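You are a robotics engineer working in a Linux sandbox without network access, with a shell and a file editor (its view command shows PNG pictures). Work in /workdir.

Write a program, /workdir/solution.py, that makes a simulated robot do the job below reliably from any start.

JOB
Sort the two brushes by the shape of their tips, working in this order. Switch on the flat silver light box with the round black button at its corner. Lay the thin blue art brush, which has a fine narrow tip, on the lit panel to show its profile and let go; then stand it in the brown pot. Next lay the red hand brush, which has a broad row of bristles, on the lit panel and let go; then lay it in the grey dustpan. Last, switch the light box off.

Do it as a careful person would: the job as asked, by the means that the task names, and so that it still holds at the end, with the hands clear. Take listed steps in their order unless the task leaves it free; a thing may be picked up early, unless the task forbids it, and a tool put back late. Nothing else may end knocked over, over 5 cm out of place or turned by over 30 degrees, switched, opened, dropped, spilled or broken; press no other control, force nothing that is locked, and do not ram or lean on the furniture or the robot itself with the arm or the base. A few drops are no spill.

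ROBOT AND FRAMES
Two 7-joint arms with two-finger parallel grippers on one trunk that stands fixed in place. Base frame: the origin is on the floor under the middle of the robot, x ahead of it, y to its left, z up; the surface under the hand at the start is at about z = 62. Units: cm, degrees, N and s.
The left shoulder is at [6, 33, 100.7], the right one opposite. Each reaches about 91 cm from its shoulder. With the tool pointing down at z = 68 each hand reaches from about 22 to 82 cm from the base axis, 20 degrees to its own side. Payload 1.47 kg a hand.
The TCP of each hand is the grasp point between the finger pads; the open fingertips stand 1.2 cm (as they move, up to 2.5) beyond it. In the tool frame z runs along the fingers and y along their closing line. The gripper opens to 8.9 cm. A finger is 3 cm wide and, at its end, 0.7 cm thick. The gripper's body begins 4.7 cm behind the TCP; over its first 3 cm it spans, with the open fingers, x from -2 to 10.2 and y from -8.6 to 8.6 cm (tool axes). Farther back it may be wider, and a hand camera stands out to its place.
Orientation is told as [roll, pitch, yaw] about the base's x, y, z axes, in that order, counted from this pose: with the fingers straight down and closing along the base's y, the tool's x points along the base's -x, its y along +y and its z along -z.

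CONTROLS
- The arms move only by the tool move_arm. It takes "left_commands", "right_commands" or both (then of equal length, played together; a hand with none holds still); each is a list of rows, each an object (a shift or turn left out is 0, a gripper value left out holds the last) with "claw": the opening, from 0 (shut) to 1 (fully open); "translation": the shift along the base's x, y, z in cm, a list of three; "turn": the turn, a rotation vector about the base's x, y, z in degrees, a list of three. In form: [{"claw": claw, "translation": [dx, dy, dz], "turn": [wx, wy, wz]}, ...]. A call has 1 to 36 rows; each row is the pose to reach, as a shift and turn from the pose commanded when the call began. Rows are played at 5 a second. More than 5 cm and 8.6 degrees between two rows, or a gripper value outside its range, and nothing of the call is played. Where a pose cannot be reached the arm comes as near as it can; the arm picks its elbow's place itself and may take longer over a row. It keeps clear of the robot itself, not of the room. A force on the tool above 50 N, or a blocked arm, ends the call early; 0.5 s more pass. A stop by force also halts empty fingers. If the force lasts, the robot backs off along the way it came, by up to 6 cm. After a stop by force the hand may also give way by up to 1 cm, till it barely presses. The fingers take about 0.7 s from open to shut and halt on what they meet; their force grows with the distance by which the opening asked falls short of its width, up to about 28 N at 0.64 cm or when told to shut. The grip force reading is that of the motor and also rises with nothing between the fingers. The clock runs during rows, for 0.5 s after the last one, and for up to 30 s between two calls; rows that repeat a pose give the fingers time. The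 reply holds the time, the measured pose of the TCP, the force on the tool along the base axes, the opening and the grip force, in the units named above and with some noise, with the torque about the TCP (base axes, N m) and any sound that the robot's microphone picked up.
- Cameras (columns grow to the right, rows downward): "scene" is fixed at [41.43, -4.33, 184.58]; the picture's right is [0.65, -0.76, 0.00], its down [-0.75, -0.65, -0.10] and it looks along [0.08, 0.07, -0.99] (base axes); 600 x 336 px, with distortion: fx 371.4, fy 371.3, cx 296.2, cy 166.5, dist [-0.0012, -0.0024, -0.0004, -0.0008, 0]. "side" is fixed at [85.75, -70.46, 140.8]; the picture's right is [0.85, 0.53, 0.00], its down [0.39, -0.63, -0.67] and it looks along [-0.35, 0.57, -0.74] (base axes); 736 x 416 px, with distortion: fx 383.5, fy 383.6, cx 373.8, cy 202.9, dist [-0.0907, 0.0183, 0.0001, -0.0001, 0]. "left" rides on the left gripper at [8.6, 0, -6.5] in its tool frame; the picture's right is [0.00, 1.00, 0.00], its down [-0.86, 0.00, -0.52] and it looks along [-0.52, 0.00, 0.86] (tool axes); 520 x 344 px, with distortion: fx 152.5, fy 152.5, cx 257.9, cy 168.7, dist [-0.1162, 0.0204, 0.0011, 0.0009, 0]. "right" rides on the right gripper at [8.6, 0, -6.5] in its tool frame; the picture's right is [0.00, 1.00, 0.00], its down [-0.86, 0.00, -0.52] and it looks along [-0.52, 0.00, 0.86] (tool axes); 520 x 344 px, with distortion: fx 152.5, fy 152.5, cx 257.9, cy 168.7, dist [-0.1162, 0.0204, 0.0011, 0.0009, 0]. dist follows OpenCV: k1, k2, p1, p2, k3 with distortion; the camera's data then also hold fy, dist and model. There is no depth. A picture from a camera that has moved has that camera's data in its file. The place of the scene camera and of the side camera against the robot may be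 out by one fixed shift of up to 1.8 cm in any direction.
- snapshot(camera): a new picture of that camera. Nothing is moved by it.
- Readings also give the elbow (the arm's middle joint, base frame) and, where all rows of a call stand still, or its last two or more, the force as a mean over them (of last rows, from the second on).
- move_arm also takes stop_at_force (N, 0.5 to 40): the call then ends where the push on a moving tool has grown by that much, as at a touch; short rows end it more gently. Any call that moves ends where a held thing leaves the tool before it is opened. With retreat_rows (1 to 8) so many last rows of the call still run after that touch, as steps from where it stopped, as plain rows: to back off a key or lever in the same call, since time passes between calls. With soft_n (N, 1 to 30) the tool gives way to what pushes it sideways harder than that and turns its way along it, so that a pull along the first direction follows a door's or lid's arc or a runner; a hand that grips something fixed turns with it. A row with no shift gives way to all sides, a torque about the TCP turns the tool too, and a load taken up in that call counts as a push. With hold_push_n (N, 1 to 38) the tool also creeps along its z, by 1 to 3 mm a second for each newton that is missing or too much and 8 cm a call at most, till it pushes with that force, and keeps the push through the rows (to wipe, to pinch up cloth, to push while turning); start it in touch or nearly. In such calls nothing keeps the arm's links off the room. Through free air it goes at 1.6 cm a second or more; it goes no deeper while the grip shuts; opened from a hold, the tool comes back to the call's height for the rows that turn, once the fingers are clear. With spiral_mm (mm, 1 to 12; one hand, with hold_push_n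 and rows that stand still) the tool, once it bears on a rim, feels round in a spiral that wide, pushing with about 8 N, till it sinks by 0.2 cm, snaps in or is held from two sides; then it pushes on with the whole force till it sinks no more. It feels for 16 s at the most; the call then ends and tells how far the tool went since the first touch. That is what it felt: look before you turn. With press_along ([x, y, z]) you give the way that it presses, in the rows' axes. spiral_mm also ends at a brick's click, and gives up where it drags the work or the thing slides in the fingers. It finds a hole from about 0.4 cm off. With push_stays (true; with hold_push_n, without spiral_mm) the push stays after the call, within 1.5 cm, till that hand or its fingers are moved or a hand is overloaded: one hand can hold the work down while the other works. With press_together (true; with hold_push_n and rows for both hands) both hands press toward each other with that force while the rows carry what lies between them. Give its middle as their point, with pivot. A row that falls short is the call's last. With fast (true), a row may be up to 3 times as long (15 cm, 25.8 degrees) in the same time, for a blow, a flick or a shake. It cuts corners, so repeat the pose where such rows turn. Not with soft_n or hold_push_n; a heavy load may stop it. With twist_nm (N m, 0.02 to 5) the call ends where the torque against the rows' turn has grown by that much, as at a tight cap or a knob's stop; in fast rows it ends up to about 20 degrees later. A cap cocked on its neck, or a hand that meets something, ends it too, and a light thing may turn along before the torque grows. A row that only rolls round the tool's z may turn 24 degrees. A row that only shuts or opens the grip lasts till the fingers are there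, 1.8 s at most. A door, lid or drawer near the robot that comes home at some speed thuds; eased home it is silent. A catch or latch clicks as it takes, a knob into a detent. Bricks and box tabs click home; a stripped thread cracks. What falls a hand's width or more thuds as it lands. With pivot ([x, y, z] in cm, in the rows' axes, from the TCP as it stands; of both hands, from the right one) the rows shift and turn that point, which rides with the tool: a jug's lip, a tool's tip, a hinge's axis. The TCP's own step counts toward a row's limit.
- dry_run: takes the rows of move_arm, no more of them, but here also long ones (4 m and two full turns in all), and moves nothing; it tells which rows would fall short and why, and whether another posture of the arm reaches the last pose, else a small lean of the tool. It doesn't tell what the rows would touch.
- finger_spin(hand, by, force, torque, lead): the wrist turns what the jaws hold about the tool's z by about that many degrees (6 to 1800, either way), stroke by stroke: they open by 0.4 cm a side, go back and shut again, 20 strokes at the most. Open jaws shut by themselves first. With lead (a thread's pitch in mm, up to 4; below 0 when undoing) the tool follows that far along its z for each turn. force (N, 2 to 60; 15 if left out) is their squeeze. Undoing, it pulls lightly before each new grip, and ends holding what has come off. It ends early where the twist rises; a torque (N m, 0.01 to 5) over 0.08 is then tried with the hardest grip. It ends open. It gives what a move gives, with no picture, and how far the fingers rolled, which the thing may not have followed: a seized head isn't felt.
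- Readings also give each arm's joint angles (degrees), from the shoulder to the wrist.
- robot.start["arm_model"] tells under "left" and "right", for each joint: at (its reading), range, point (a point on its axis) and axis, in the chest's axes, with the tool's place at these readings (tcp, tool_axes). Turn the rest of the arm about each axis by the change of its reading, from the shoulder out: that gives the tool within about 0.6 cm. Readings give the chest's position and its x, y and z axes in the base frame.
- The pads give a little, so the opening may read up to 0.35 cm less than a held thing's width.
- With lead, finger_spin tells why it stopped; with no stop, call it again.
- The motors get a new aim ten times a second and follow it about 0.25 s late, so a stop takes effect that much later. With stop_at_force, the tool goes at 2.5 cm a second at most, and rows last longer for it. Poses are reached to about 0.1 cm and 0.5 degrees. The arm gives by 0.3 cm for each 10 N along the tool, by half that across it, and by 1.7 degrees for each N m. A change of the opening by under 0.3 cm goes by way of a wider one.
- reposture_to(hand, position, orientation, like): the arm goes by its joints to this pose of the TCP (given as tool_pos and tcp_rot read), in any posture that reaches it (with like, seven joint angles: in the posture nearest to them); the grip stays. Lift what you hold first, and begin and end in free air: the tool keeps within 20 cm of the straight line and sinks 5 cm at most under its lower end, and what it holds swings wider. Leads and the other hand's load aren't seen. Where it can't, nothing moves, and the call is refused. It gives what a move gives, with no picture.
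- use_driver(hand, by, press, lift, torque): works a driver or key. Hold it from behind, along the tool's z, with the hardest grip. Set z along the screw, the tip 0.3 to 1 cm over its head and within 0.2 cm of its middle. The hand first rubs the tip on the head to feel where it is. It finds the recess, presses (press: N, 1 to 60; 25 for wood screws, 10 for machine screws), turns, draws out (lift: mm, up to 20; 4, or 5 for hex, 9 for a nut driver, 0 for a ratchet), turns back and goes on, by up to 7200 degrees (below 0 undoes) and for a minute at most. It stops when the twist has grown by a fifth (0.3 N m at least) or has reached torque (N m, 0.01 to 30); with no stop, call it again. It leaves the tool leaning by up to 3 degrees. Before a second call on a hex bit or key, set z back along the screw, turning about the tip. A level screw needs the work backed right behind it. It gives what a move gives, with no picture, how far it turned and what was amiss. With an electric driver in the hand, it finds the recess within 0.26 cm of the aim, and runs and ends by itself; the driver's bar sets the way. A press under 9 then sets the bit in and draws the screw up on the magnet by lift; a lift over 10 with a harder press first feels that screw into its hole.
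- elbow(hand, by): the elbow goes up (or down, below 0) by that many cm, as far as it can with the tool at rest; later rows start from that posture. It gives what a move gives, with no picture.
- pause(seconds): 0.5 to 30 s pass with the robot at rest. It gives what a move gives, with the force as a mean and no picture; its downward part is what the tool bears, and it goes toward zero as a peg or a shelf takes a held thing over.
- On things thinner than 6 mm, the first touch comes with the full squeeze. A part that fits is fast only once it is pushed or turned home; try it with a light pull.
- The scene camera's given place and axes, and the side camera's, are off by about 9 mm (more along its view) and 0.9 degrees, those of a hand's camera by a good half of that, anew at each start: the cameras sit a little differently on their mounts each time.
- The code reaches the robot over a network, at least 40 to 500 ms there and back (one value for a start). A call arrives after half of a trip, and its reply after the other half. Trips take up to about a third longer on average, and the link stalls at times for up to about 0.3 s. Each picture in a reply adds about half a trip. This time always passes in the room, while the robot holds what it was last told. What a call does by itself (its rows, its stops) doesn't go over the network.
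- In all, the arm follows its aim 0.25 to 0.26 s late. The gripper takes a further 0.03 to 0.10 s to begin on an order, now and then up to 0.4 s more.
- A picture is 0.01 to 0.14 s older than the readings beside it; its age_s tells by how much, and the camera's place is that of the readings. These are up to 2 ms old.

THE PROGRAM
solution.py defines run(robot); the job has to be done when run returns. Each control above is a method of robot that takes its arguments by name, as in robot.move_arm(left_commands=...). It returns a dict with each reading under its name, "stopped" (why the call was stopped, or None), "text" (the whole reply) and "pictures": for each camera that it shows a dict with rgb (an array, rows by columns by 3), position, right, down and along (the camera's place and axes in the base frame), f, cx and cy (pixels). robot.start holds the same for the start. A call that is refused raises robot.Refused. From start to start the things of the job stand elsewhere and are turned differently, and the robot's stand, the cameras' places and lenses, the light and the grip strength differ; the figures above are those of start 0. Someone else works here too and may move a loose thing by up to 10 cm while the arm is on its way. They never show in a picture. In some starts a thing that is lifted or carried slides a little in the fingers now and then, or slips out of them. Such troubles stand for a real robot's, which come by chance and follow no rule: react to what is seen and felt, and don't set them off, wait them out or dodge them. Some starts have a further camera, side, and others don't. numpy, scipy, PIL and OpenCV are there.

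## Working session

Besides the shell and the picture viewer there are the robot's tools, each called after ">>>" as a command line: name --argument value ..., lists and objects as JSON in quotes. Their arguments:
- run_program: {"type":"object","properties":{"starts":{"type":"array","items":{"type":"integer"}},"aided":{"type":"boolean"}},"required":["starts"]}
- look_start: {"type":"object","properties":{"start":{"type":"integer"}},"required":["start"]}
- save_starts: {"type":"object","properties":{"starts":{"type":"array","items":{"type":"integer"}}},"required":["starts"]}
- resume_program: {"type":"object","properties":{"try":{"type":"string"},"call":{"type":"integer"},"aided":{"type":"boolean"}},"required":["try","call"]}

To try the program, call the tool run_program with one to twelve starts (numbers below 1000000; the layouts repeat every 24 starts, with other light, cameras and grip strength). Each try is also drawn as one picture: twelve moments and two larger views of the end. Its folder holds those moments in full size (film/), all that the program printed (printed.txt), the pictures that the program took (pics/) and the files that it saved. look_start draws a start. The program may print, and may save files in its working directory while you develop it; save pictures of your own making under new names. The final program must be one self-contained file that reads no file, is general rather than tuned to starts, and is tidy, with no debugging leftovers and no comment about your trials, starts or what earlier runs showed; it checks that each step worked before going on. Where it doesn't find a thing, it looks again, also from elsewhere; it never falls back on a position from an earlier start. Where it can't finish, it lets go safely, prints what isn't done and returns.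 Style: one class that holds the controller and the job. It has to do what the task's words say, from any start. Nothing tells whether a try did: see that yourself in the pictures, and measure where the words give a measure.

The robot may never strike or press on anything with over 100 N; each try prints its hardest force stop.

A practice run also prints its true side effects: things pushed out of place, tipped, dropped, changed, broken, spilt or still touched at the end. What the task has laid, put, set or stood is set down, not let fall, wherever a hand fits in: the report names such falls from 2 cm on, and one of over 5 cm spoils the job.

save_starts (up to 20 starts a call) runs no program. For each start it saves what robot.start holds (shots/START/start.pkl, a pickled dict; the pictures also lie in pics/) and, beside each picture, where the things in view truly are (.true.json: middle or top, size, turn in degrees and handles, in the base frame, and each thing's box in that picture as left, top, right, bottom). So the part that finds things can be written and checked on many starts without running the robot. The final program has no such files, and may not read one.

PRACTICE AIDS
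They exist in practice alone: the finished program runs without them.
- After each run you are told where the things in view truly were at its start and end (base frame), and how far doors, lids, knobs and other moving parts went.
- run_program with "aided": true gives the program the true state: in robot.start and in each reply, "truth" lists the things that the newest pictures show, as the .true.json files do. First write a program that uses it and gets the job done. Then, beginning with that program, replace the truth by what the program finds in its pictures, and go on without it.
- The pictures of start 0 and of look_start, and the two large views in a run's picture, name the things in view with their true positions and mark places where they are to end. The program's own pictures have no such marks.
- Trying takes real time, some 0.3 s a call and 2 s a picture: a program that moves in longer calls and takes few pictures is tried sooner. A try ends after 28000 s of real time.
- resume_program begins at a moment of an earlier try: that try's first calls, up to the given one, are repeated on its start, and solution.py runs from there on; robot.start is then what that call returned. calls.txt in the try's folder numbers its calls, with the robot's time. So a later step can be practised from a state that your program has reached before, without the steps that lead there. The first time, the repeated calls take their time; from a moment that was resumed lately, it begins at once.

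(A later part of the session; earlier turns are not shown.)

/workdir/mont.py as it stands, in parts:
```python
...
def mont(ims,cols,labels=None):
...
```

>>> run_program --starts '[173,174,175,176,177,178,179,180,181,182,183,184]'

```text
start 173: the program ran to its end; ended at 249 s after 103 calls; force stops 0; side effects: none; picture: runs/051_start173/film.png
truly, at the start (base frame, cm): light box power button middle [58.0, -6.5, 64.2], slid to -0.0 (shut 0.0, open 0.2); art brush middle [39.4, 19.4, 62.5], turned -84.0 degrees; light box top top [72.9, 10.0, 64.2], turned -90.0 degrees; brush water pot middle [42.5, 41.5, 66.2], turned -96.0 degrees; hand brush middle [45.9, -12.1, 65.9], turned 112.0 degrees; dustpan middle [76.8, -31.7, 65.2], turned 174.0 degrees; light box middle [72.0, 10.0, 63.1], turned -90.0 degrees; paper blending stump middle [66.0, 43.0, 62.7], turned -90.0 degrees; desk lamp middle [80.5, 40.0, 84.8], turned -65.0 degrees; top plan chest drawer middle [65.5, 7.0, 53.2], slid to 0.0 (shut 0.0, open 61.3); cotton rag middle [38.5, -66.4, 80.3], its own corners [[26.5, -55.3, 80.3], [27.0, -76.9, 80.4], [48.9, -76.6, 80.3], [48.5, -55.1, 80.5]], 100% lying open
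truly, at the end (base frame, cm): light box power button middle [58.0, -6.5, 64.2], slid to -0.0 (shut 0.0, open 0.2); art brush middle [41.7, 45.8, 72.4], turned 102.0 degrees; light box top top [72.9, 10.0, 64.2], turned -90.0 degrees; brush water pot middle [42.5, 41.5, 66.2], turned -96.0 degrees; hand brush middle [72.4, -27.1, 66.3], turned -76.0 degrees; dustpan middle [76.8, -31.7, 65.2], turned 174.0 degrees; cotton rag middle [38.5, -66.4, 80.3], its own corners [[26.5, -55.3, 80.3], [27.0, -76.9, 80.4], [48.9, -76.6, 80.3], [48.5, -55.1, 80.5]], 100% lying open
truly, parts that move: light box power button slides from 0 (shut) to 2 (open) mm: -0 at the start, -0 to 1.4 on the way, -0 at the end; top plan chest drawer slides from 0 (shut) to 613 (open) mm: 0 at the start, 0 to 0 on the way, 0 at the end; second plan chest drawer slides from 0 (shut) to 613 (open) mm: 0 at the start, 0 to 0 on the way, 0 at the end; third plan chest drawer slides from 0 (shut) to 613 (open) mm: 0 at the start, 0 to 0 on the way, 0 at the end; fourth plan chest drawer slides from 0 (shut) to 613 (open) mm: 0 at the start, 0 to 0 on the way, 0 at the end; desk lamp switch slides from 0 (shut) to 2 (open) mm: -0 at the start, -0 to -0 on the way, -0 at the end
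Setback: the art brush is not between the fingers
The job is done.

start 174: the program ran to its end; ended at 212 s after 90 calls; force stops 0; side effects: none; picture: runs/051_start174/film.png
truly, at the start (base frame, cm): light box power button middle [63.0, -16.5, 64.2], slid to -0.0 (shut 0.0, open 0.2); art brush middle [50.8, 26.9, 62.5], turned -1.0 degrees; light box top top [77.9, 0.0, 64.2], turned -90.0 degrees; brush water pot middle [56.5, 40.5, 66.2], turned -5.0 degrees; hand brush middle [54.3, 4.4, 65.9], turned -99.0 degrees; dustpan middle [60.6, -40.3, 65.2], turned 12.0 degrees; paper blending stump middle [71.0, 33.0, 62.7], turned -90.0 degrees; light box middle [77.0, 0.0, 63.1], turned -90.0 degrees
truly, at the end (base frame, cm): light box power button middle [63.0, -16.5, 64.2], slid to -0.0 (shut 0.0, open 0.2); art brush middle [57.4, 44.1, 71.8], turned 76.0 degrees; light box top top [77.9, 0.0, 64.2], turned -90.0 degrees; brush water pot middle [56.5, 40.5, 66.2], turned -5.0 degrees; hand brush middle [64.7, -35.5, 66.3], turned -100.0 degrees; dustpan middle [60.6, -40.3, 65.2], turned 12.0 degrees
truly, parts that move: light box power button slides from 0 (shut) to 2 (open) mm: -0 at the start, -0 to 1.4 on the way, -0 at the end; top plan chest drawer slides from 0 (shut) to 613 (open) mm: 0 at the start, 0 to 0 on the way, 0 at the end; second plan chest drawer slides from 0 (shut) to 613 (open) mm: 0 at the start, 0 to 0 on the way, 0 at the end; third plan chest drawer slides from 0 (shut) to 613 (open) mm: 0 at the start, 0 to 0 on the way, 0 at the end; desk lamp switch slides from 0 (shut) to 2 (open) mm: -0 at the start, -0 to -0 on the way, -0 at the end; fourth plan chest drawer slides from 0 (shut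) to 613 (open) mm: 0 at the start, 0 to 0 on the way, 0 at the end
The job is done.

start 175: the program ran to its end; ended at 236 s after 88 calls; force stops 0; side effects: none; picture: runs/051_start175/film.png
truly, at the start (base frame, cm): light box power button middle [58.0, -11.5, 64.2], slid to -0.0 (shut 0.0, open 0.2); art brush middle [44.1, 23.6, 62.5], turned 47.0 degrees; light box top top [72.9, 5.0, 64.2], turned -90.0 degrees; brush water pot middle [41.9, 38.5, 66.2], turned -84.0 degrees; hand brush middle [46.0, -1.9, 65.9], turned -90.0 degrees; dustpan middle [73.1, -35.6, 65.2], turned -2.0 degrees; cotton rag middle [38.5, -71.4, 80.3], its own corners [[26.5, -60.3, 80.3], [27.0, -81.9, 80.4], [48.9, -81.6, 80.3], [48.5, -60.1, 80.5]], 100% lying open; electric pencil sharpener middle [37.2, -90.0, 86.2], turned -90.0 degrees; ink pad lid middle [20.0, -84.6, 80.4], turned to 178.0 degrees (shut 0.0, open 178.0); electric pencil sharpener cord middle [79.5, -87.7, 81.4]; fixative sprayer middle [16.0, -68.0, 91.2], turned 60.0 degrees; ink pad middle [20.0, -91.6, 80.7], turned 0.0 degrees; fixative sprayer trigger middle [14.5, -70.7, 98.0], turned to -0.0 degrees (shut 0.0, open 20.0); paper blending stump middle [66.0, 38.0, 62.7], turned -90.0 degrees; light box middle [72.0, 5.0, 63.1], turned -90.0 degrees; desk lamp middle [80.5, 35.0, 84.8], turned -65.0 degrees
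truly, at the end (base frame, cm): light box power button middle [58.0, -11.5, 64.2], slid to -0.0 (shut 0.0, open 0.2); art brush middle [41.2, 42.1, 71.8], turned 100.0 degrees; light box top top [72.9, 5.0, 64.2], turned -90.0 degrees; brush water pot middle [41.9, 38.5, 66.2], turned -84.0 degrees; hand brush middle [78.5, -32.1, 66.3], turned -112.0 degrees; dustpan middle [73.1, -35.6, 65.2], turned -2.0 degrees
truly, parts that move: light box power button slides from 0 (shut) to 2 (open) mm: -0 at the start, -0 to 1.5 on the way, -0 at the end; ink pad lid turns from 0 (shut) to 178 (open) degrees: 178 at the start, 178 to 178 on the way, 178 at the end; fixative sprayer trigger turns from 0 (shut) to 20 (open) degrees: -0 at the start, -0 to -0 on the way, -0 at the end; top plan chest drawer slides from 0 (shut) to 613 (open) mm: 0 at the start, 0 to 0 on the way, 0 at the end; second plan chest drawer slides from 0 (shut) to 613 (open) mm: 0 at the start, 0 to 0 on the way, 0 at the end; third plan chest drawer slides from 0 (shut) to 613 (open) mm: 0 at the start, 0 to 0 on the way, 0 at the end; desk lamp switch slides from 0 (shut) to 2 (open) mm: -0 at the start, -0 to -0 on the way, -0 at the end; fourth plan chest drawer slides from 0 (shut) to 613 (open) mm: 0 at the start, 0 to 0 on the way, 0 at the end
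The job is done.

start 176: the program ran to its end; ended at 227 s after 85 calls; force stops 0; side effects: none; picture: runs/051_start176/film.png
truly, at the start (base frame, cm): light box power button middle [63.0, -6.5, 64.2], slid to -0.0 (shut 0.0, open 0.2); art brush middle [48.5, 20.3, 62.5], turned -52.0 degrees; light box top top [77.9, 10.0, 64.2], turned -90.0 degrees; brush water pot middle [59.4, 37.4, 66.2], turned -174.0 degrees; hand brush middle [48.1, -6.8, 65.9], turned -92.0 degrees; dustpan middle [71.5, -26.9, 65.2], turned -174.0 degrees; light box middle [77.0, 10.0, 63.1], turned -90.0 degrees
truly, at the end (base frame, cm): light box power button middle [63.0, -6.5, 64.2], slid to -0.0 (shut 0.0, open 0.2); art brush middle [62.0, 40.1, 71.9], turned 44.0 degrees; light box top top [77.9, 10.0, 64.2], turned -90.0 degrees; brush water pot middle [59.4, 37.4, 66.2], turned -173.0 degrees; hand brush middle [65.5, -21.9, 66.3], turned -65.0 degrees; dustpan middle [71.5, -26.9, 65.2], turned -174.0 degrees; fixative sprayer middle [21.0, -63.0, 91.2], turned 60.0 degrees; cotton rag middle [43.5, -66.4, 80.3], its own corners [[31.5, -55.3, 80.3], [32.0, -76.9, 80.4], [53.9, -76.6, 80.3], [53.5, -55.1, 80.5]], 100% lying open
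truly, parts that move: light box power button slides from 0 (shut) to 2 (open) mm: -0 at the start, -0 to 1.3 on the way, -0 at the end; top plan chest drawer slides from 0 (shut) to 613 (open) mm: 0 at the start, 0 to 0 on the way, 0 at the end; second plan chest drawer slides from 0 (shut) to 613 (open) mm: 0 at the start, 0 to 0 on the way, 0 at the end; third plan chest drawer slides from 0 (shut) to 613 (open) mm: 0 at the start, 0 to 0 on the way, 0 at the end; desk lamp switch slides from 0 (shut) to 2 (open) mm: -0 at the start, -0 to -0 on the way, -0 at the end
The job is done.

start 177: the program ran to its end; ended at 297 s after 109 calls; force stops 0; side effects: none; picture: runs/051_start177/film.png
truly, at the start (base frame, cm): art brush middle [37.5, 4.2, 62.5], turned 90.0 degrees; light box top top [72.9, 10.0, 64.2], turned -90.0 degrees; brush water pot middle [50.9, 49.8, 66.2], turned 131.0 degrees; hand brush middle [46.0, 3.1, 65.9], turned -90.0 degrees; dustpan middle [81.6, -30.4, 65.2], turned 162.0 degrees
truly, at the end (base frame, cm): light box power button middle [58.0, -6.5, 64.2], slid to -0.0 (shut 0.0, open 0.2); art brush middle [51.8, 53.4, 71.9], turned 73.0 degrees; light box top top [72.9, 10.0, 64.2], turned -90.0 degrees; brush water pot middle [50.9, 49.8, 66.2], turned 131.0 degrees; hand brush middle [74.1, -31.6, 66.3], turned 42.0 degrees; dustpan middle [81.6, -30.4, 65.2], turned 162.0 degrees; cotton rag middle [38.5, -66.4, 80.3], its own corners [[26.5, -55.3, 80.3], [27.0, -76.9, 80.4], [48.9, -76.6, 80.3], [48.5, -55.1, 80.5]], 100% lying open
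truly, parts that move: top plan chest drawer slides from 0 (shut) to 613 (open) mm: 0 at the start, 0 to 0 on the way, 0 at the end; second plan chest drawer slides from 0 (shut) to 613 (open) mm: 0 at the start, 0 to 0 on the way, 0 at the end; light box power button slides from 0 (shut) to 2 (open) mm: -0 at the start, -0 to 1.4 on the way, -0 at the end; third plan chest drawer slides from 0 (shut) to 613 (open) mm: 0 at the start, 0 to 0 on the way, 0 at the end; fourth plan chest drawer slides from 0 (shut) to 613 (open) mm: 0 at the start, 0 to 0 on the way, 0 at the end; desk lamp switch slides from 0 (shut) to 2 (open) mm: -0 at the start, -0 to -0 on the way, -0 at the end
Setback: the dustpan is no longer where it was
The job is done.

start 178: the program ran to its end; ended at 256 s after 95 calls; force stops 0; side effects: none; picture: runs/051_start178/film.png
truly, at the start (base frame, cm): light box power button middle [58.0, -6.5, 64.2], slid to -0.0 (shut 0.0, open 0.2); art brush middle [40.6, 29.9, 62.5], turned -87.0 degrees; light box top top [72.9, 10.0, 64.2], turned -90.0 degrees; brush water pot middle [41.9, 52.7, 66.2], turned 157.0 degrees; hand brush middle [46.0, 3.1, 65.9], turned -90.0 degrees; dustpan middle [64.2, -27.0, 65.2], turned 0.0 degrees; light box middle [72.0, 10.0, 63.1], turned -90.0 degrees; paper blending stump middle [66.0, 43.0, 62.7], turned -90.0 degrees
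truly, at the end (base frame, cm): light box power button middle [58.0, -6.5, 64.2], slid to -0.0 (shut 0.0, open 0.2); art brush middle [40.9, 56.3, 71.8], turned 105.0 degrees; light box top top [72.9, 10.0, 64.2], turned -90.0 degrees; brush water pot middle [41.9, 52.7, 66.2], turned 157.0 degrees; hand brush middle [69.4, -23.3, 66.3], turned -110.0 degrees; dustpan middle [64.2, -27.0, 65.2], turned 0.0 degrees; cotton rag middle [38.5, -66.4, 80.3], its own corners [[26.5, -55.3, 80.3], [27.0, -76.9, 80.4], [48.9, -76.6, 80.3], [48.5, -55.1, 80.5]], 100% lying open
truly, parts that move: light box power button slides from 0 (shut) to 2 (open) mm: -0 at the start, -0 to 1.3 on the way, -0 at the end; top plan chest drawer slides from 0 (shut) to 613 (open) mm: 0 at the start, 0 to 0 on the way, 0 at the end; second plan chest drawer slides from 0 (shut) to 613 (open) mm: 0 at the start, 0 to 0 on the way, 0 at the end; third plan chest drawer slides from 0 (shut) to 613 (open) mm: 0 at the start, 0 to 0 on the way, 0 at the end; desk lamp switch slides from 0 (shut) to 2 (open) mm: -0 at the start, -0 to -0 on the way, -0 at the end; fourth plan chest drawer slides from 0 (shut) to 613 (open) mm: 0 at the start, 0 to 0 on the way, 0 at the end
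Setback: the art brush is not between the fingers
The job is done.

start 179: the program ran to its end; ended at 241 s after 89 calls; force stops 0; side effects: none; picture: runs/051_start179/film.png
truly, at the start (base frame, cm): light box power button middle [58.0, -6.5, 64.2], slid to -0.0 (shut 0.0, open 0.2); art brush middle [51.7, 15.5, 62.5], turned 87.0 degrees; light box top top [72.9, 10.0, 64.2], turned -90.0 degrees; brush water pot middle [41.4, 53.3, 66.2], turned -18.0 degrees; hand brush middle [46.0, 3.1, 65.9], turned -90.0 degrees; dustpan middle [61.6, -30.8, 65.2], turned -3.0 degrees; light box middle [72.0, 10.0, 63.1], turned -90.0 degrees; paper blending stump middle [66.0, 43.0, 62.7], turned -90.0 degrees
truly, at the end (base frame, cm): light box power button middle [58.0, -6.5, 64.2], slid to -0.0 (shut 0.0, open 0.2); art brush middle [40.1, 56.8, 71.8], turned 110.0 degrees; light box top top [72.9, 10.0, 64.2], turned -90.0 degrees; brush water pot middle [41.4, 53.3, 66.2], turned -18.0 degrees; hand brush middle [66.6, -27.2, 66.3], turned -113.0 degrees; dustpan middle [61.6, -30.8, 65.2], turned -3.0 degrees; cotton rag middle [38.5, -66.4, 80.3], its own corners [[26.5, -55.3, 80.3], [27.0, -76.9, 80.4], [48.9, -76.6, 80.3], [48.5, -55.1, 80.5]], 100% lying open
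truly, parts that move: light box power button slides from 0 (shut) to 2 (open) mm: -0 at the start, -0 to 1.4 on the way, -0 at the end; top plan chest drawer slides from 0 (shut) to 613 (open) mm: 0 at the start, 0 to 0 on the way, 0 at the end; second plan chest drawer slides from 0 (shut) to 613 (open) mm: 0 at the start, 0 to 0 on the way, 0 at the end; third plan chest drawer slides from 0 (shut) to 613 (open) mm: 0 at the start, 0 to 0 on the way, 0 at the end; desk lamp switch slides from 0 (shut) to 2 (open) mm: -0 at the start, -0 to -0 on the way, -0 at the end; fourth plan chest drawer slides from 0 (shut) to 613 (open) mm: 0 at the start, 0 to 0 on the way, 0 at the end
The job is done.

start 180: the program ran to its end; ended at 209 s after 91 calls; force stops 0; side effects: none; picture: runs/051_start180/film.png
truly, at the start (base frame, cm): light box power button middle [58.0, -16.5, 64.2], slid to -0.0 (shut 0.0, open 0.2); art brush middle [41.5, 6.3, 62.5], turned -93.0 degrees; light box top top [72.9, 0.0, 64.2], turned -90.0 degrees; brush water pot middle [48.2, 19.1, 66.2], turned 80.0 degrees; hand brush middle [46.0, -6.9, 65.9], turned -90.0 degrees; dustpan middle [67.2, -40.9, 65.2], turned 0.0 degrees
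truly, at the end (base frame, cm): light box power button middle [58.0, -16.5, 64.2], slid to -0.0 (shut 0.0, open 0.2); art brush middle [51.6, 20.5, 71.9], turned 25.0 degrees; light box top top [72.9, 0.0, 64.2], turned -90.0 degrees; brush water pot middle [48.2, 19.1, 66.2], turned 80.0 degrees; hand brush middle [72.2, -37.1, 66.3], turned -111.0 degrees; dustpan middle [67.2, -40.9, 65.2], turned 0.0 degrees
truly, parts that move: light box power button slides from 0 (shut) to 2 (open) mm: -0 at the start, -0 to 1.4 on the way, -0 at the end; top plan chest drawer slides from 0 (shut) to 613 (open) mm: 0 at the start, 0 to 0 on the way, 0 at the end; second plan chest drawer slides from 0 (shut) to 613 (open) mm: 0 at the start, 0 to 0 on the way, 0 at the end; third plan chest drawer slides from 0 (shut) to 613 (open) mm: 0 at the start, 0 to 0 on the way, 0 at the end; desk lamp switch slides from 0 (shut) to 2 (open) mm: -0 at the start, -0 to -0 on the way, -0 at the end; fourth plan chest drawer slides from 0 (shut) to 613 (open) mm: 0 at the start, 0 to 0 on the way, 0 at the end
The job is done.

start 181: the program ran to its end; ended at 244 s after 89 calls; force stops 0; side effects: none; picture: runs/051_start181/film.png
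truly, at the start (base frame, cm): light box power button middle [53.0, -11.5, 64.2], slid to -0.0 (shut 0.0, open 0.2); art brush middle [34.3, 25.5, 62.5], turned -89.0 degrees; light box top top [67.9, 5.0, 64.2], turned -90.0 degrees; brush water pot middle [47.0, 44.7, 66.2], turned 112.0 degrees; hand brush middle [45.5, -0.1, 65.9], turned -81.0 degrees; dustpan middle [53.7, -31.9, 65.2], turned 4.0 degrees; paper blending stump middle [61.0, 38.0, 62.7], turned -90.0 degrees; light box middle [67.0, 5.0, 63.1], turned -90.0 degrees; desk lamp middle [75.5, 35.0, 84.8], turned -65.0 degrees
truly, at the end (base frame, cm): light box power button middle [53.0, -11.5, 64.2], slid to -0.0 (shut 0.0, open 0.2); art brush middle [47.8, 48.3, 71.9], turned 81.0 degrees; light box top top [67.9, 5.0, 64.2], turned -90.0 degrees; brush water pot middle [47.0, 44.7, 66.2], turned 112.0 degrees; hand brush middle [58.3, -27.7, 66.3], turned -106.0 degrees; dustpan middle [53.7, -31.9, 65.2], turned 4.0 degrees
truly, parts that move: light box power button slides from 0 (shut) to 2 (open) mm: -0 at the start, -0 to 1.4 on the way, -0 at the end; top plan chest drawer slides from 0 (shut) to 613 (open) mm: 0 at the start, 0 to 0 on the way, 0 at the end; second plan chest drawer slides from 0 (shut) to 613 (open) mm: 0 at the start, 0 to 0 on the way, 0 at the end; third plan chest drawer slides from 0 (shut) to 613 (open) mm: 0 at the start, 0 to 0 on the way, 0 at the end; desk lamp switch slides from 0 (shut) to 2 (open) mm: -0 at the start, -0 to -0 on the way, -0 at the end; fourth plan chest drawer slides from 0 (shut) to 613 (open) mm: 0 at the start, 0 to 0 on the way, 0 at the end
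The job is done.

start 182: the program ran to its end; ended at 220 s after 88 calls; force stops 0; side effects: none; picture: runs/051_start182/film.png
truly, at the start (base frame, cm): light box power button middle [53.0, -16.5, 64.2], slid to -0.0 (shut 0.0, open 0.2); art brush middle [37.8, 21.8, 62.5], turned -135.0 degrees; light box top top [67.9, 0.0, 64.2], turned -90.0 degrees; brush water pot middle [42.2, 38.3, 66.2], turned -36.0 degrees; hand brush middle [36.2, -18.7, 65.9], turned 80.0 degrees; dustpan middle [65.1, -37.2, 65.2], turned -6.0 degrees; light box middle [67.0, 0.0, 63.1], turned -90.0 degrees; paper blending stump middle [61.0, 33.0, 62.7], turned -90.0 degrees; desk lamp middle [75.5, 30.0, 84.8], turned -65.0 degrees; top plan chest drawer middle [60.5, -3.0, 53.2], slid to 0.0 (shut 0.0, open 61.3)
truly, at the end (base frame, cm): light box power button middle [53.0, -16.5, 64.2], slid to -0.0 (shut 0.0, open 0.2); art brush middle [42.0, 42.0, 71.8], turned 93.0 degrees; light box top top [67.9, 0.0, 64.2], turned -90.0 degrees; brush water pot middle [42.2, 38.3, 66.2], turned -36.0 degrees; hand brush middle [69.3, -42.2, 66.3], turned 103.0 degrees; dustpan middle [65.1, -37.2, 65.2], turned -6.0 degrees
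truly, parts that move: light box power button slides from 0 (shut) to 2 (open) mm: -0 at the start, -0 to 1.5 on the way, -0 at the end; top plan chest drawer slides from 0 (shut) to 613 (open) mm: 0 at the start, 0 to 0 on the way, 0 at the end; second plan chest drawer slides from 0 (shut) to 613 (open) mm: 0 at the start, 0 to 0 on the way, 0 at the end; third plan chest drawer slides from 0 (shut) to 613 (open) mm: 0 at the start, 0 to 0 on the way, 0 at the end; desk lamp switch slides from 0 (shut) to 2 (open) mm: -0 at the start, -0 to -0 on the way, -0 at the end; fourth plan chest drawer slides from 0 (shut) to 613 (open) mm: 0 at the start, 0 to 0 on the way, 0 at the end
The job is done.

start 183: the program ran to its end; ended at 269 s after 90 calls; force stops 0; side effects: none; picture: runs/051_start183/film.png
truly, at the start (base frame, cm): light box power button middle [32.9, -49.1, 64.2], slid to -0.0 (shut 0.0, open 0.2); art brush middle [37.8, -15.8, 62.5], turned -129.0 degrees; light box top top [55.1, -48.0, 64.2], turned -135.0 degrees; brush water pot middle [69.9, -6.8, 66.2], turned 50.0 degrees; hand brush middle [31.2, -33.9, 65.9], turned -135.0 degrees; dustpan middle [33.4, -80.6, 65.2], turned -50.0 degrees; cotton rag middle [-23.3, -77.7, 80.3], its own corners [[-23.9, -61.4, 80.3], [-38.8, -77.0, 80.4], [-23.1, -92.3, 80.3], [-8.2, -76.8, 80.5]], 100% lying open
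truly, at the end (base frame, cm): light box power button middle [32.9, -49.1, 64.2], slid to -0.0 (shut 0.0, open 0.2); art brush middle [73.4, -5.3, 71.8], turned 27.0 degrees; light box top top [55.1, -48.0, 64.2], turned -135.0 degrees; brush water pot middle [69.9, -6.8, 66.2], turned 50.0 degrees; hand brush middle [39.7, -81.8, 66.3], turned -160.0 degrees; dustpan middle [33.4, -80.6, 65.2], turned -50.0 degrees
truly, parts that move: light box power button slides from 0 (shut) to 2 (open) mm: -0 at the start, -0 to 1.6 on the way, -0 at the end; top plan chest drawer slides from 0 (shut) to 613 (open) mm: 0 at the start, 0 to 0 on the way, 0 at the end; second plan chest drawer slides from 0 (shut) to 613 (open) mm: 0 at the start, 0 to 0 on the way, 0 at the end; third plan chest drawer slides from 0 (shut) to 613 (open) mm: 0 at the start, 0 to 0 on the way, 0 at the end; desk lamp switch slides from 0 (shut) to 2 (open) mm: -0 at the start, -0 to -0 on the way, -0 at the end; fourth plan chest drawer slides from 0 (shut) to 613 (open) mm: 0 at the start, 0 to 0 on the way, 0 at the end
The job is done.

start 184: the program ran to its end; ended at 244 s after 92 calls; force stops 0; side effects: none; picture: runs/051_start184/film.png
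truly, at the start (base frame, cm): light box power button middle [53.0, -16.5, 64.2], slid to -0.0 (shut 0.0, open 0.2); art brush middle [35.8, 24.6, 62.5], turned -121.0 degrees; light box top top [67.9, 0.0, 64.2], turned -90.0 degrees; brush water pot middle [48.4, 38.0, 66.2], turned 19.0 degrees; hand brush middle [37.7, -4.0, 65.9], turned -99.0 degrees; dustpan middle [59.2, -37.0, 65.2], turned 0.0 degrees; paper blending stump middle [61.0, 33.0, 62.7], turned -90.0 degrees; desk lamp middle [75.5, 30.0, 84.8], turned -65.0 degrees; light box middle [67.0, 0.0, 63.1], turned -90.0 degrees
truly, at the end (base frame, cm): light box power button middle [53.0, -16.5, 64.2], slid to -0.0 (shut 0.0, open 0.2); art brush middle [50.7, 40.9, 71.9], turned 49.0 degrees; light box top top [67.9, 0.0, 64.2], turned -90.0 degrees; brush water pot middle [48.4, 38.0, 66.2], turned 19.0 degrees; hand brush middle [63.3, -33.7, 66.3], turned -111.0 degrees; dustpan middle [59.2, -37.0, 65.2], turned 0.0 degrees
truly, parts that move: light box power button slides from 0 (shut) to 2 (open) mm: -0 at the start, -0 to 1.4 on the way, -0 at the end; top plan chest drawer slides from 0 (shut) to 613 (open) mm: 0 at the start, 0 to 0 on the way, 0 at the end; second plan chest drawer slides from 0 (shut) to 613 (open) mm: 0 at the start, 0 to 0 on the way, 0 at the end; third plan chest drawer slides from 0 (shut) to 613 (open) mm: 0 at the start, 0 to 0 on the way, 0 at the end; desk lamp switch slides from 0 (shut) to 2 (open) mm: -0 at the start, -0 to -0 on the way, -0 at the end; fourth plan chest drawer slides from 0 (shut) to 613 (open) mm: 0 at the start, 0 to 0 on the way, 0 at the end
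The job is done.
```

```bash
cd /workdir; python3 ck.py '051_start17[3-8]'; cp v/a.jpg v/b.jpg; python3 ck.py '051_start179' '051_start18*'; cat fz4.out
```

```text
[6, 5, 5, 5, 6, 6]
[5, 5, 5, 5, 3, 5]
```

View /workdir/v/b.jpg

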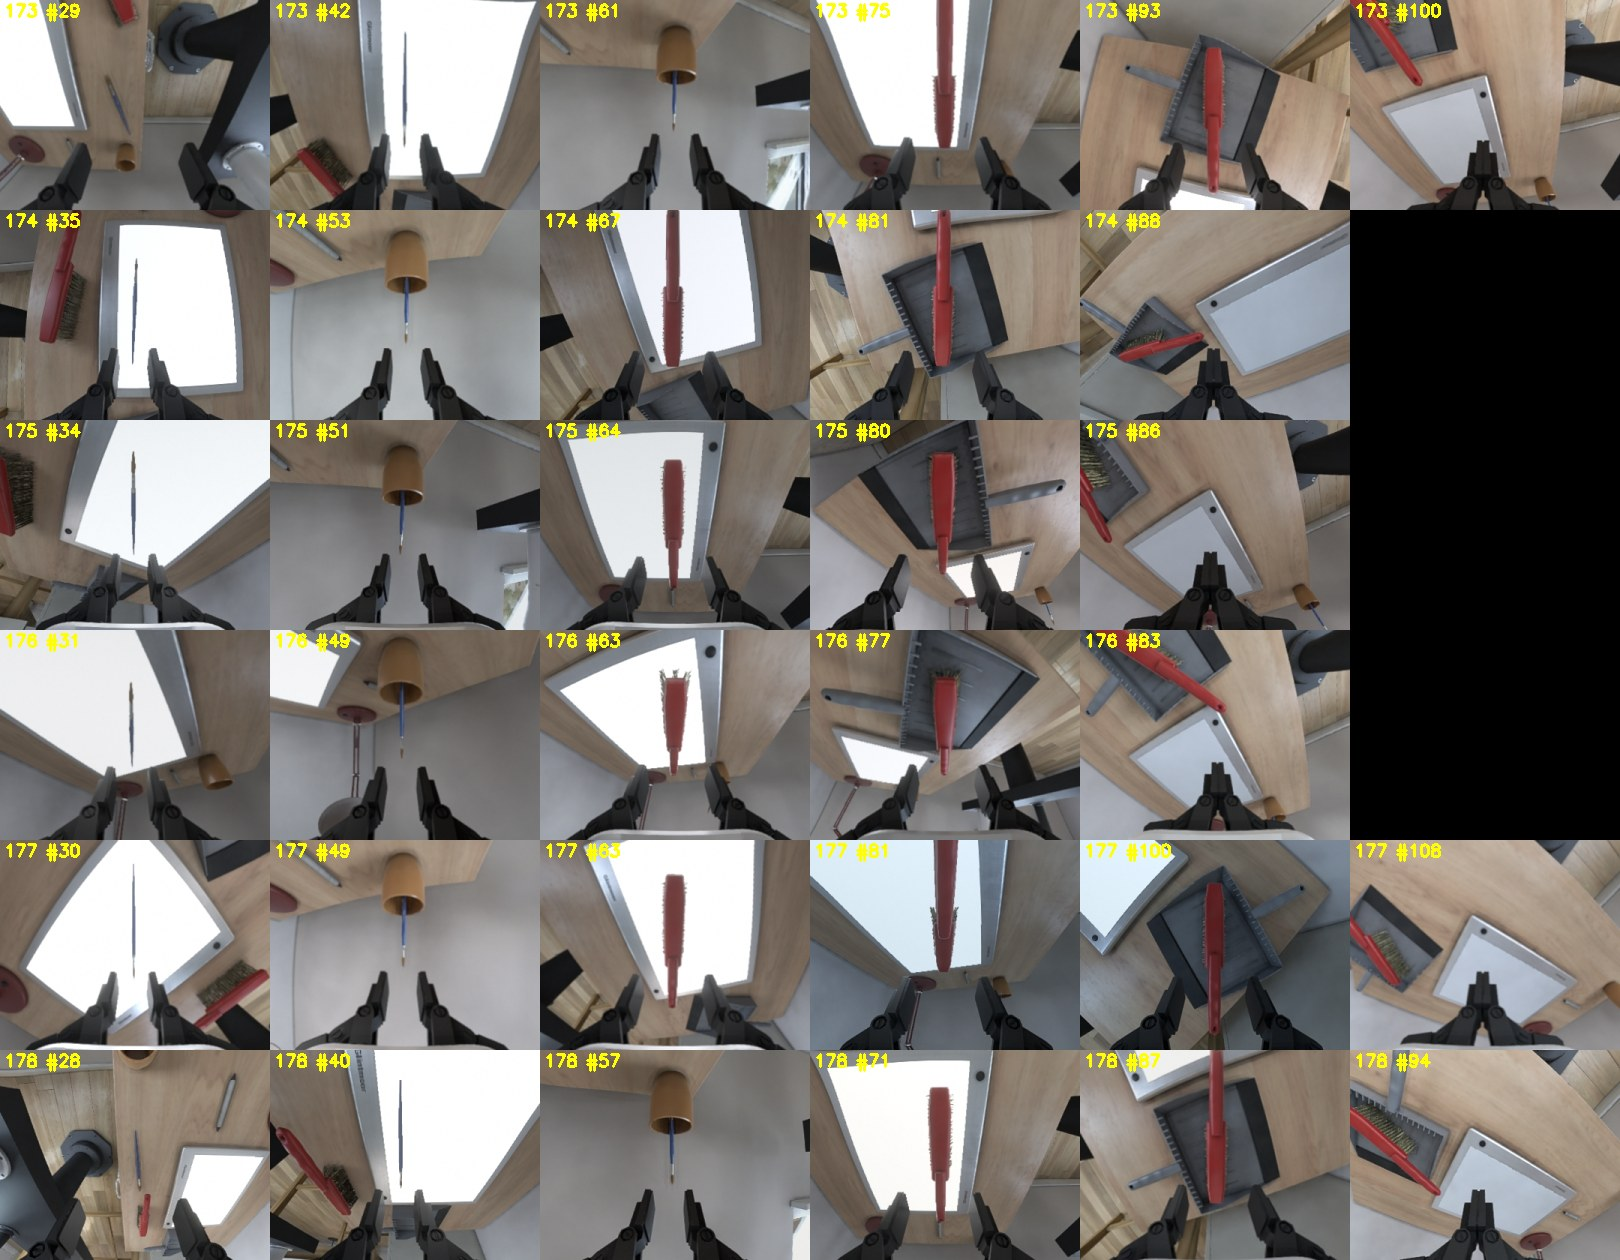

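View /workdir/v/a.jpg

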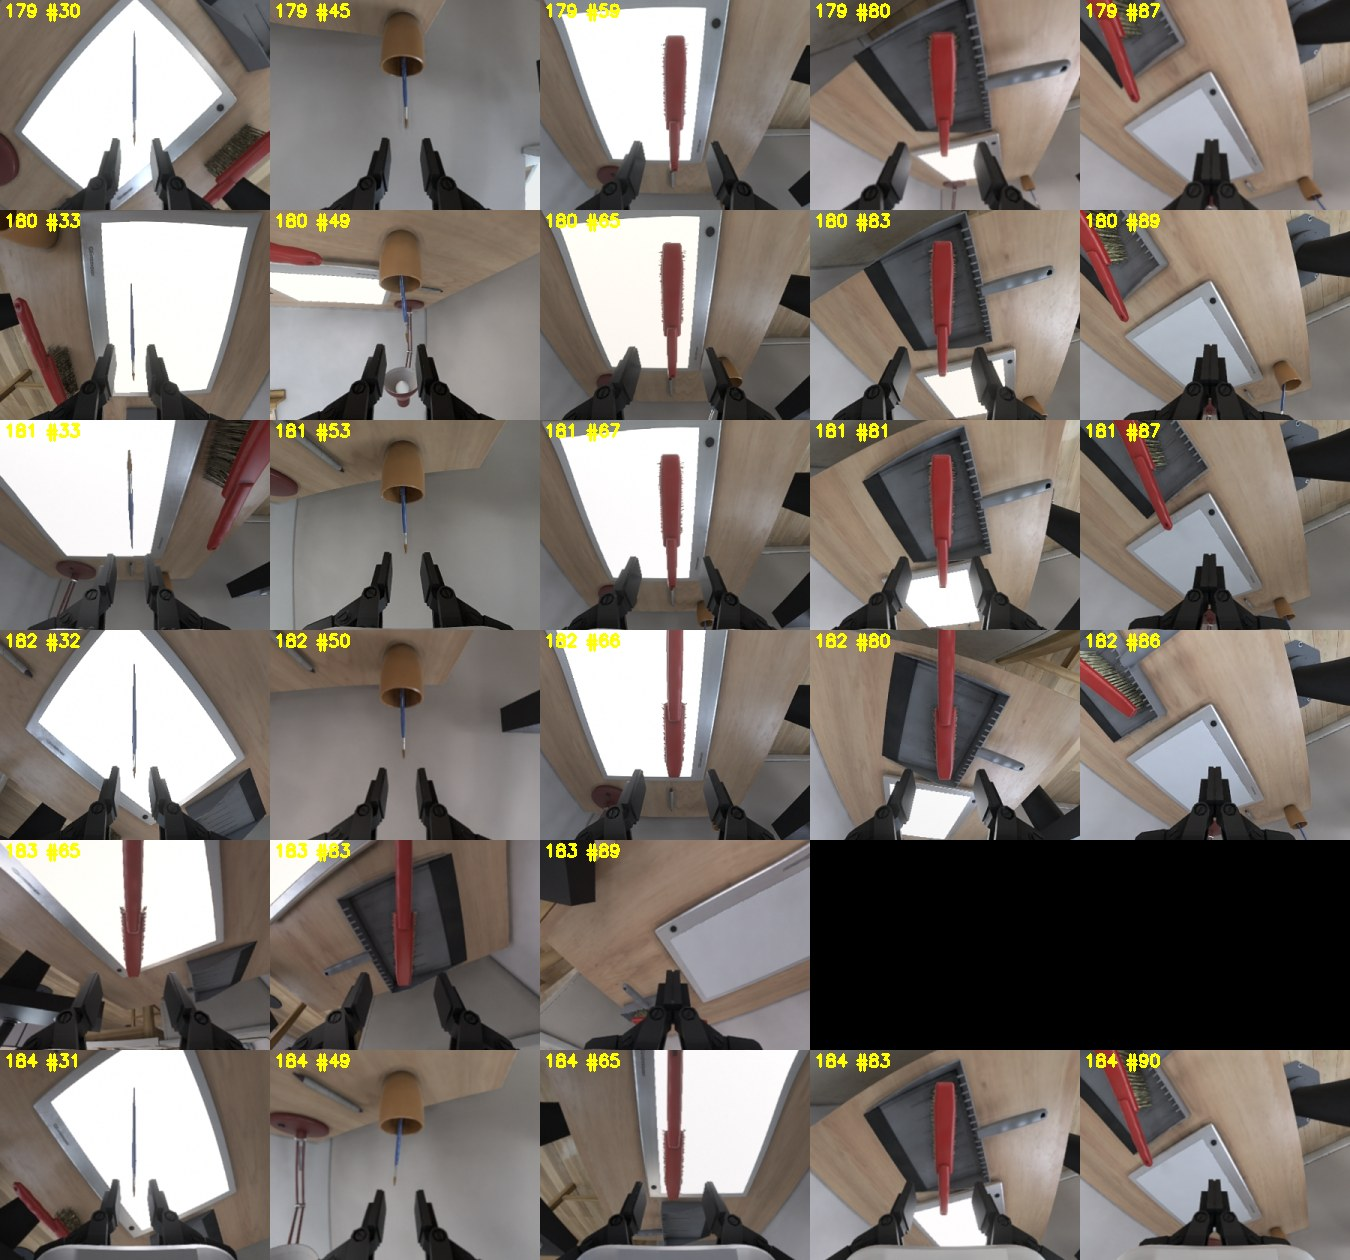

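```bash
cd /workdir; cat > allp.py <<'EOF'
import sys,glob,os,cv2; from mont import mont
d=glob.glob('runs/'+sys.argv[1])[0]; a,b=int(sys.argv[2]),int(sys.argv[3])
fs=[f for f in sorted(glob.glob(d+'/pics/*.png')) if not os.path.basename(f).startswith('000_')][a:b]
cv2.imwrite('v/a.jpg',mont([cv2.resize(cv2.imread(f),(312,206),interpolation=cv2.INTER_AREA) for f in fs],5,[os.path.basename(f)[:-4] for f in fs]),[1,88]); print(len(fs))
EOF
python3 allp.py 051_start183 6 21; wc -l f1.txt f2.txt; grep -c " ok " f1.txt f2.txt
```

```text
15
  19 f1.txt
  19 f2.txt
  38 total
f1.txt:19
f2.txt:19
```

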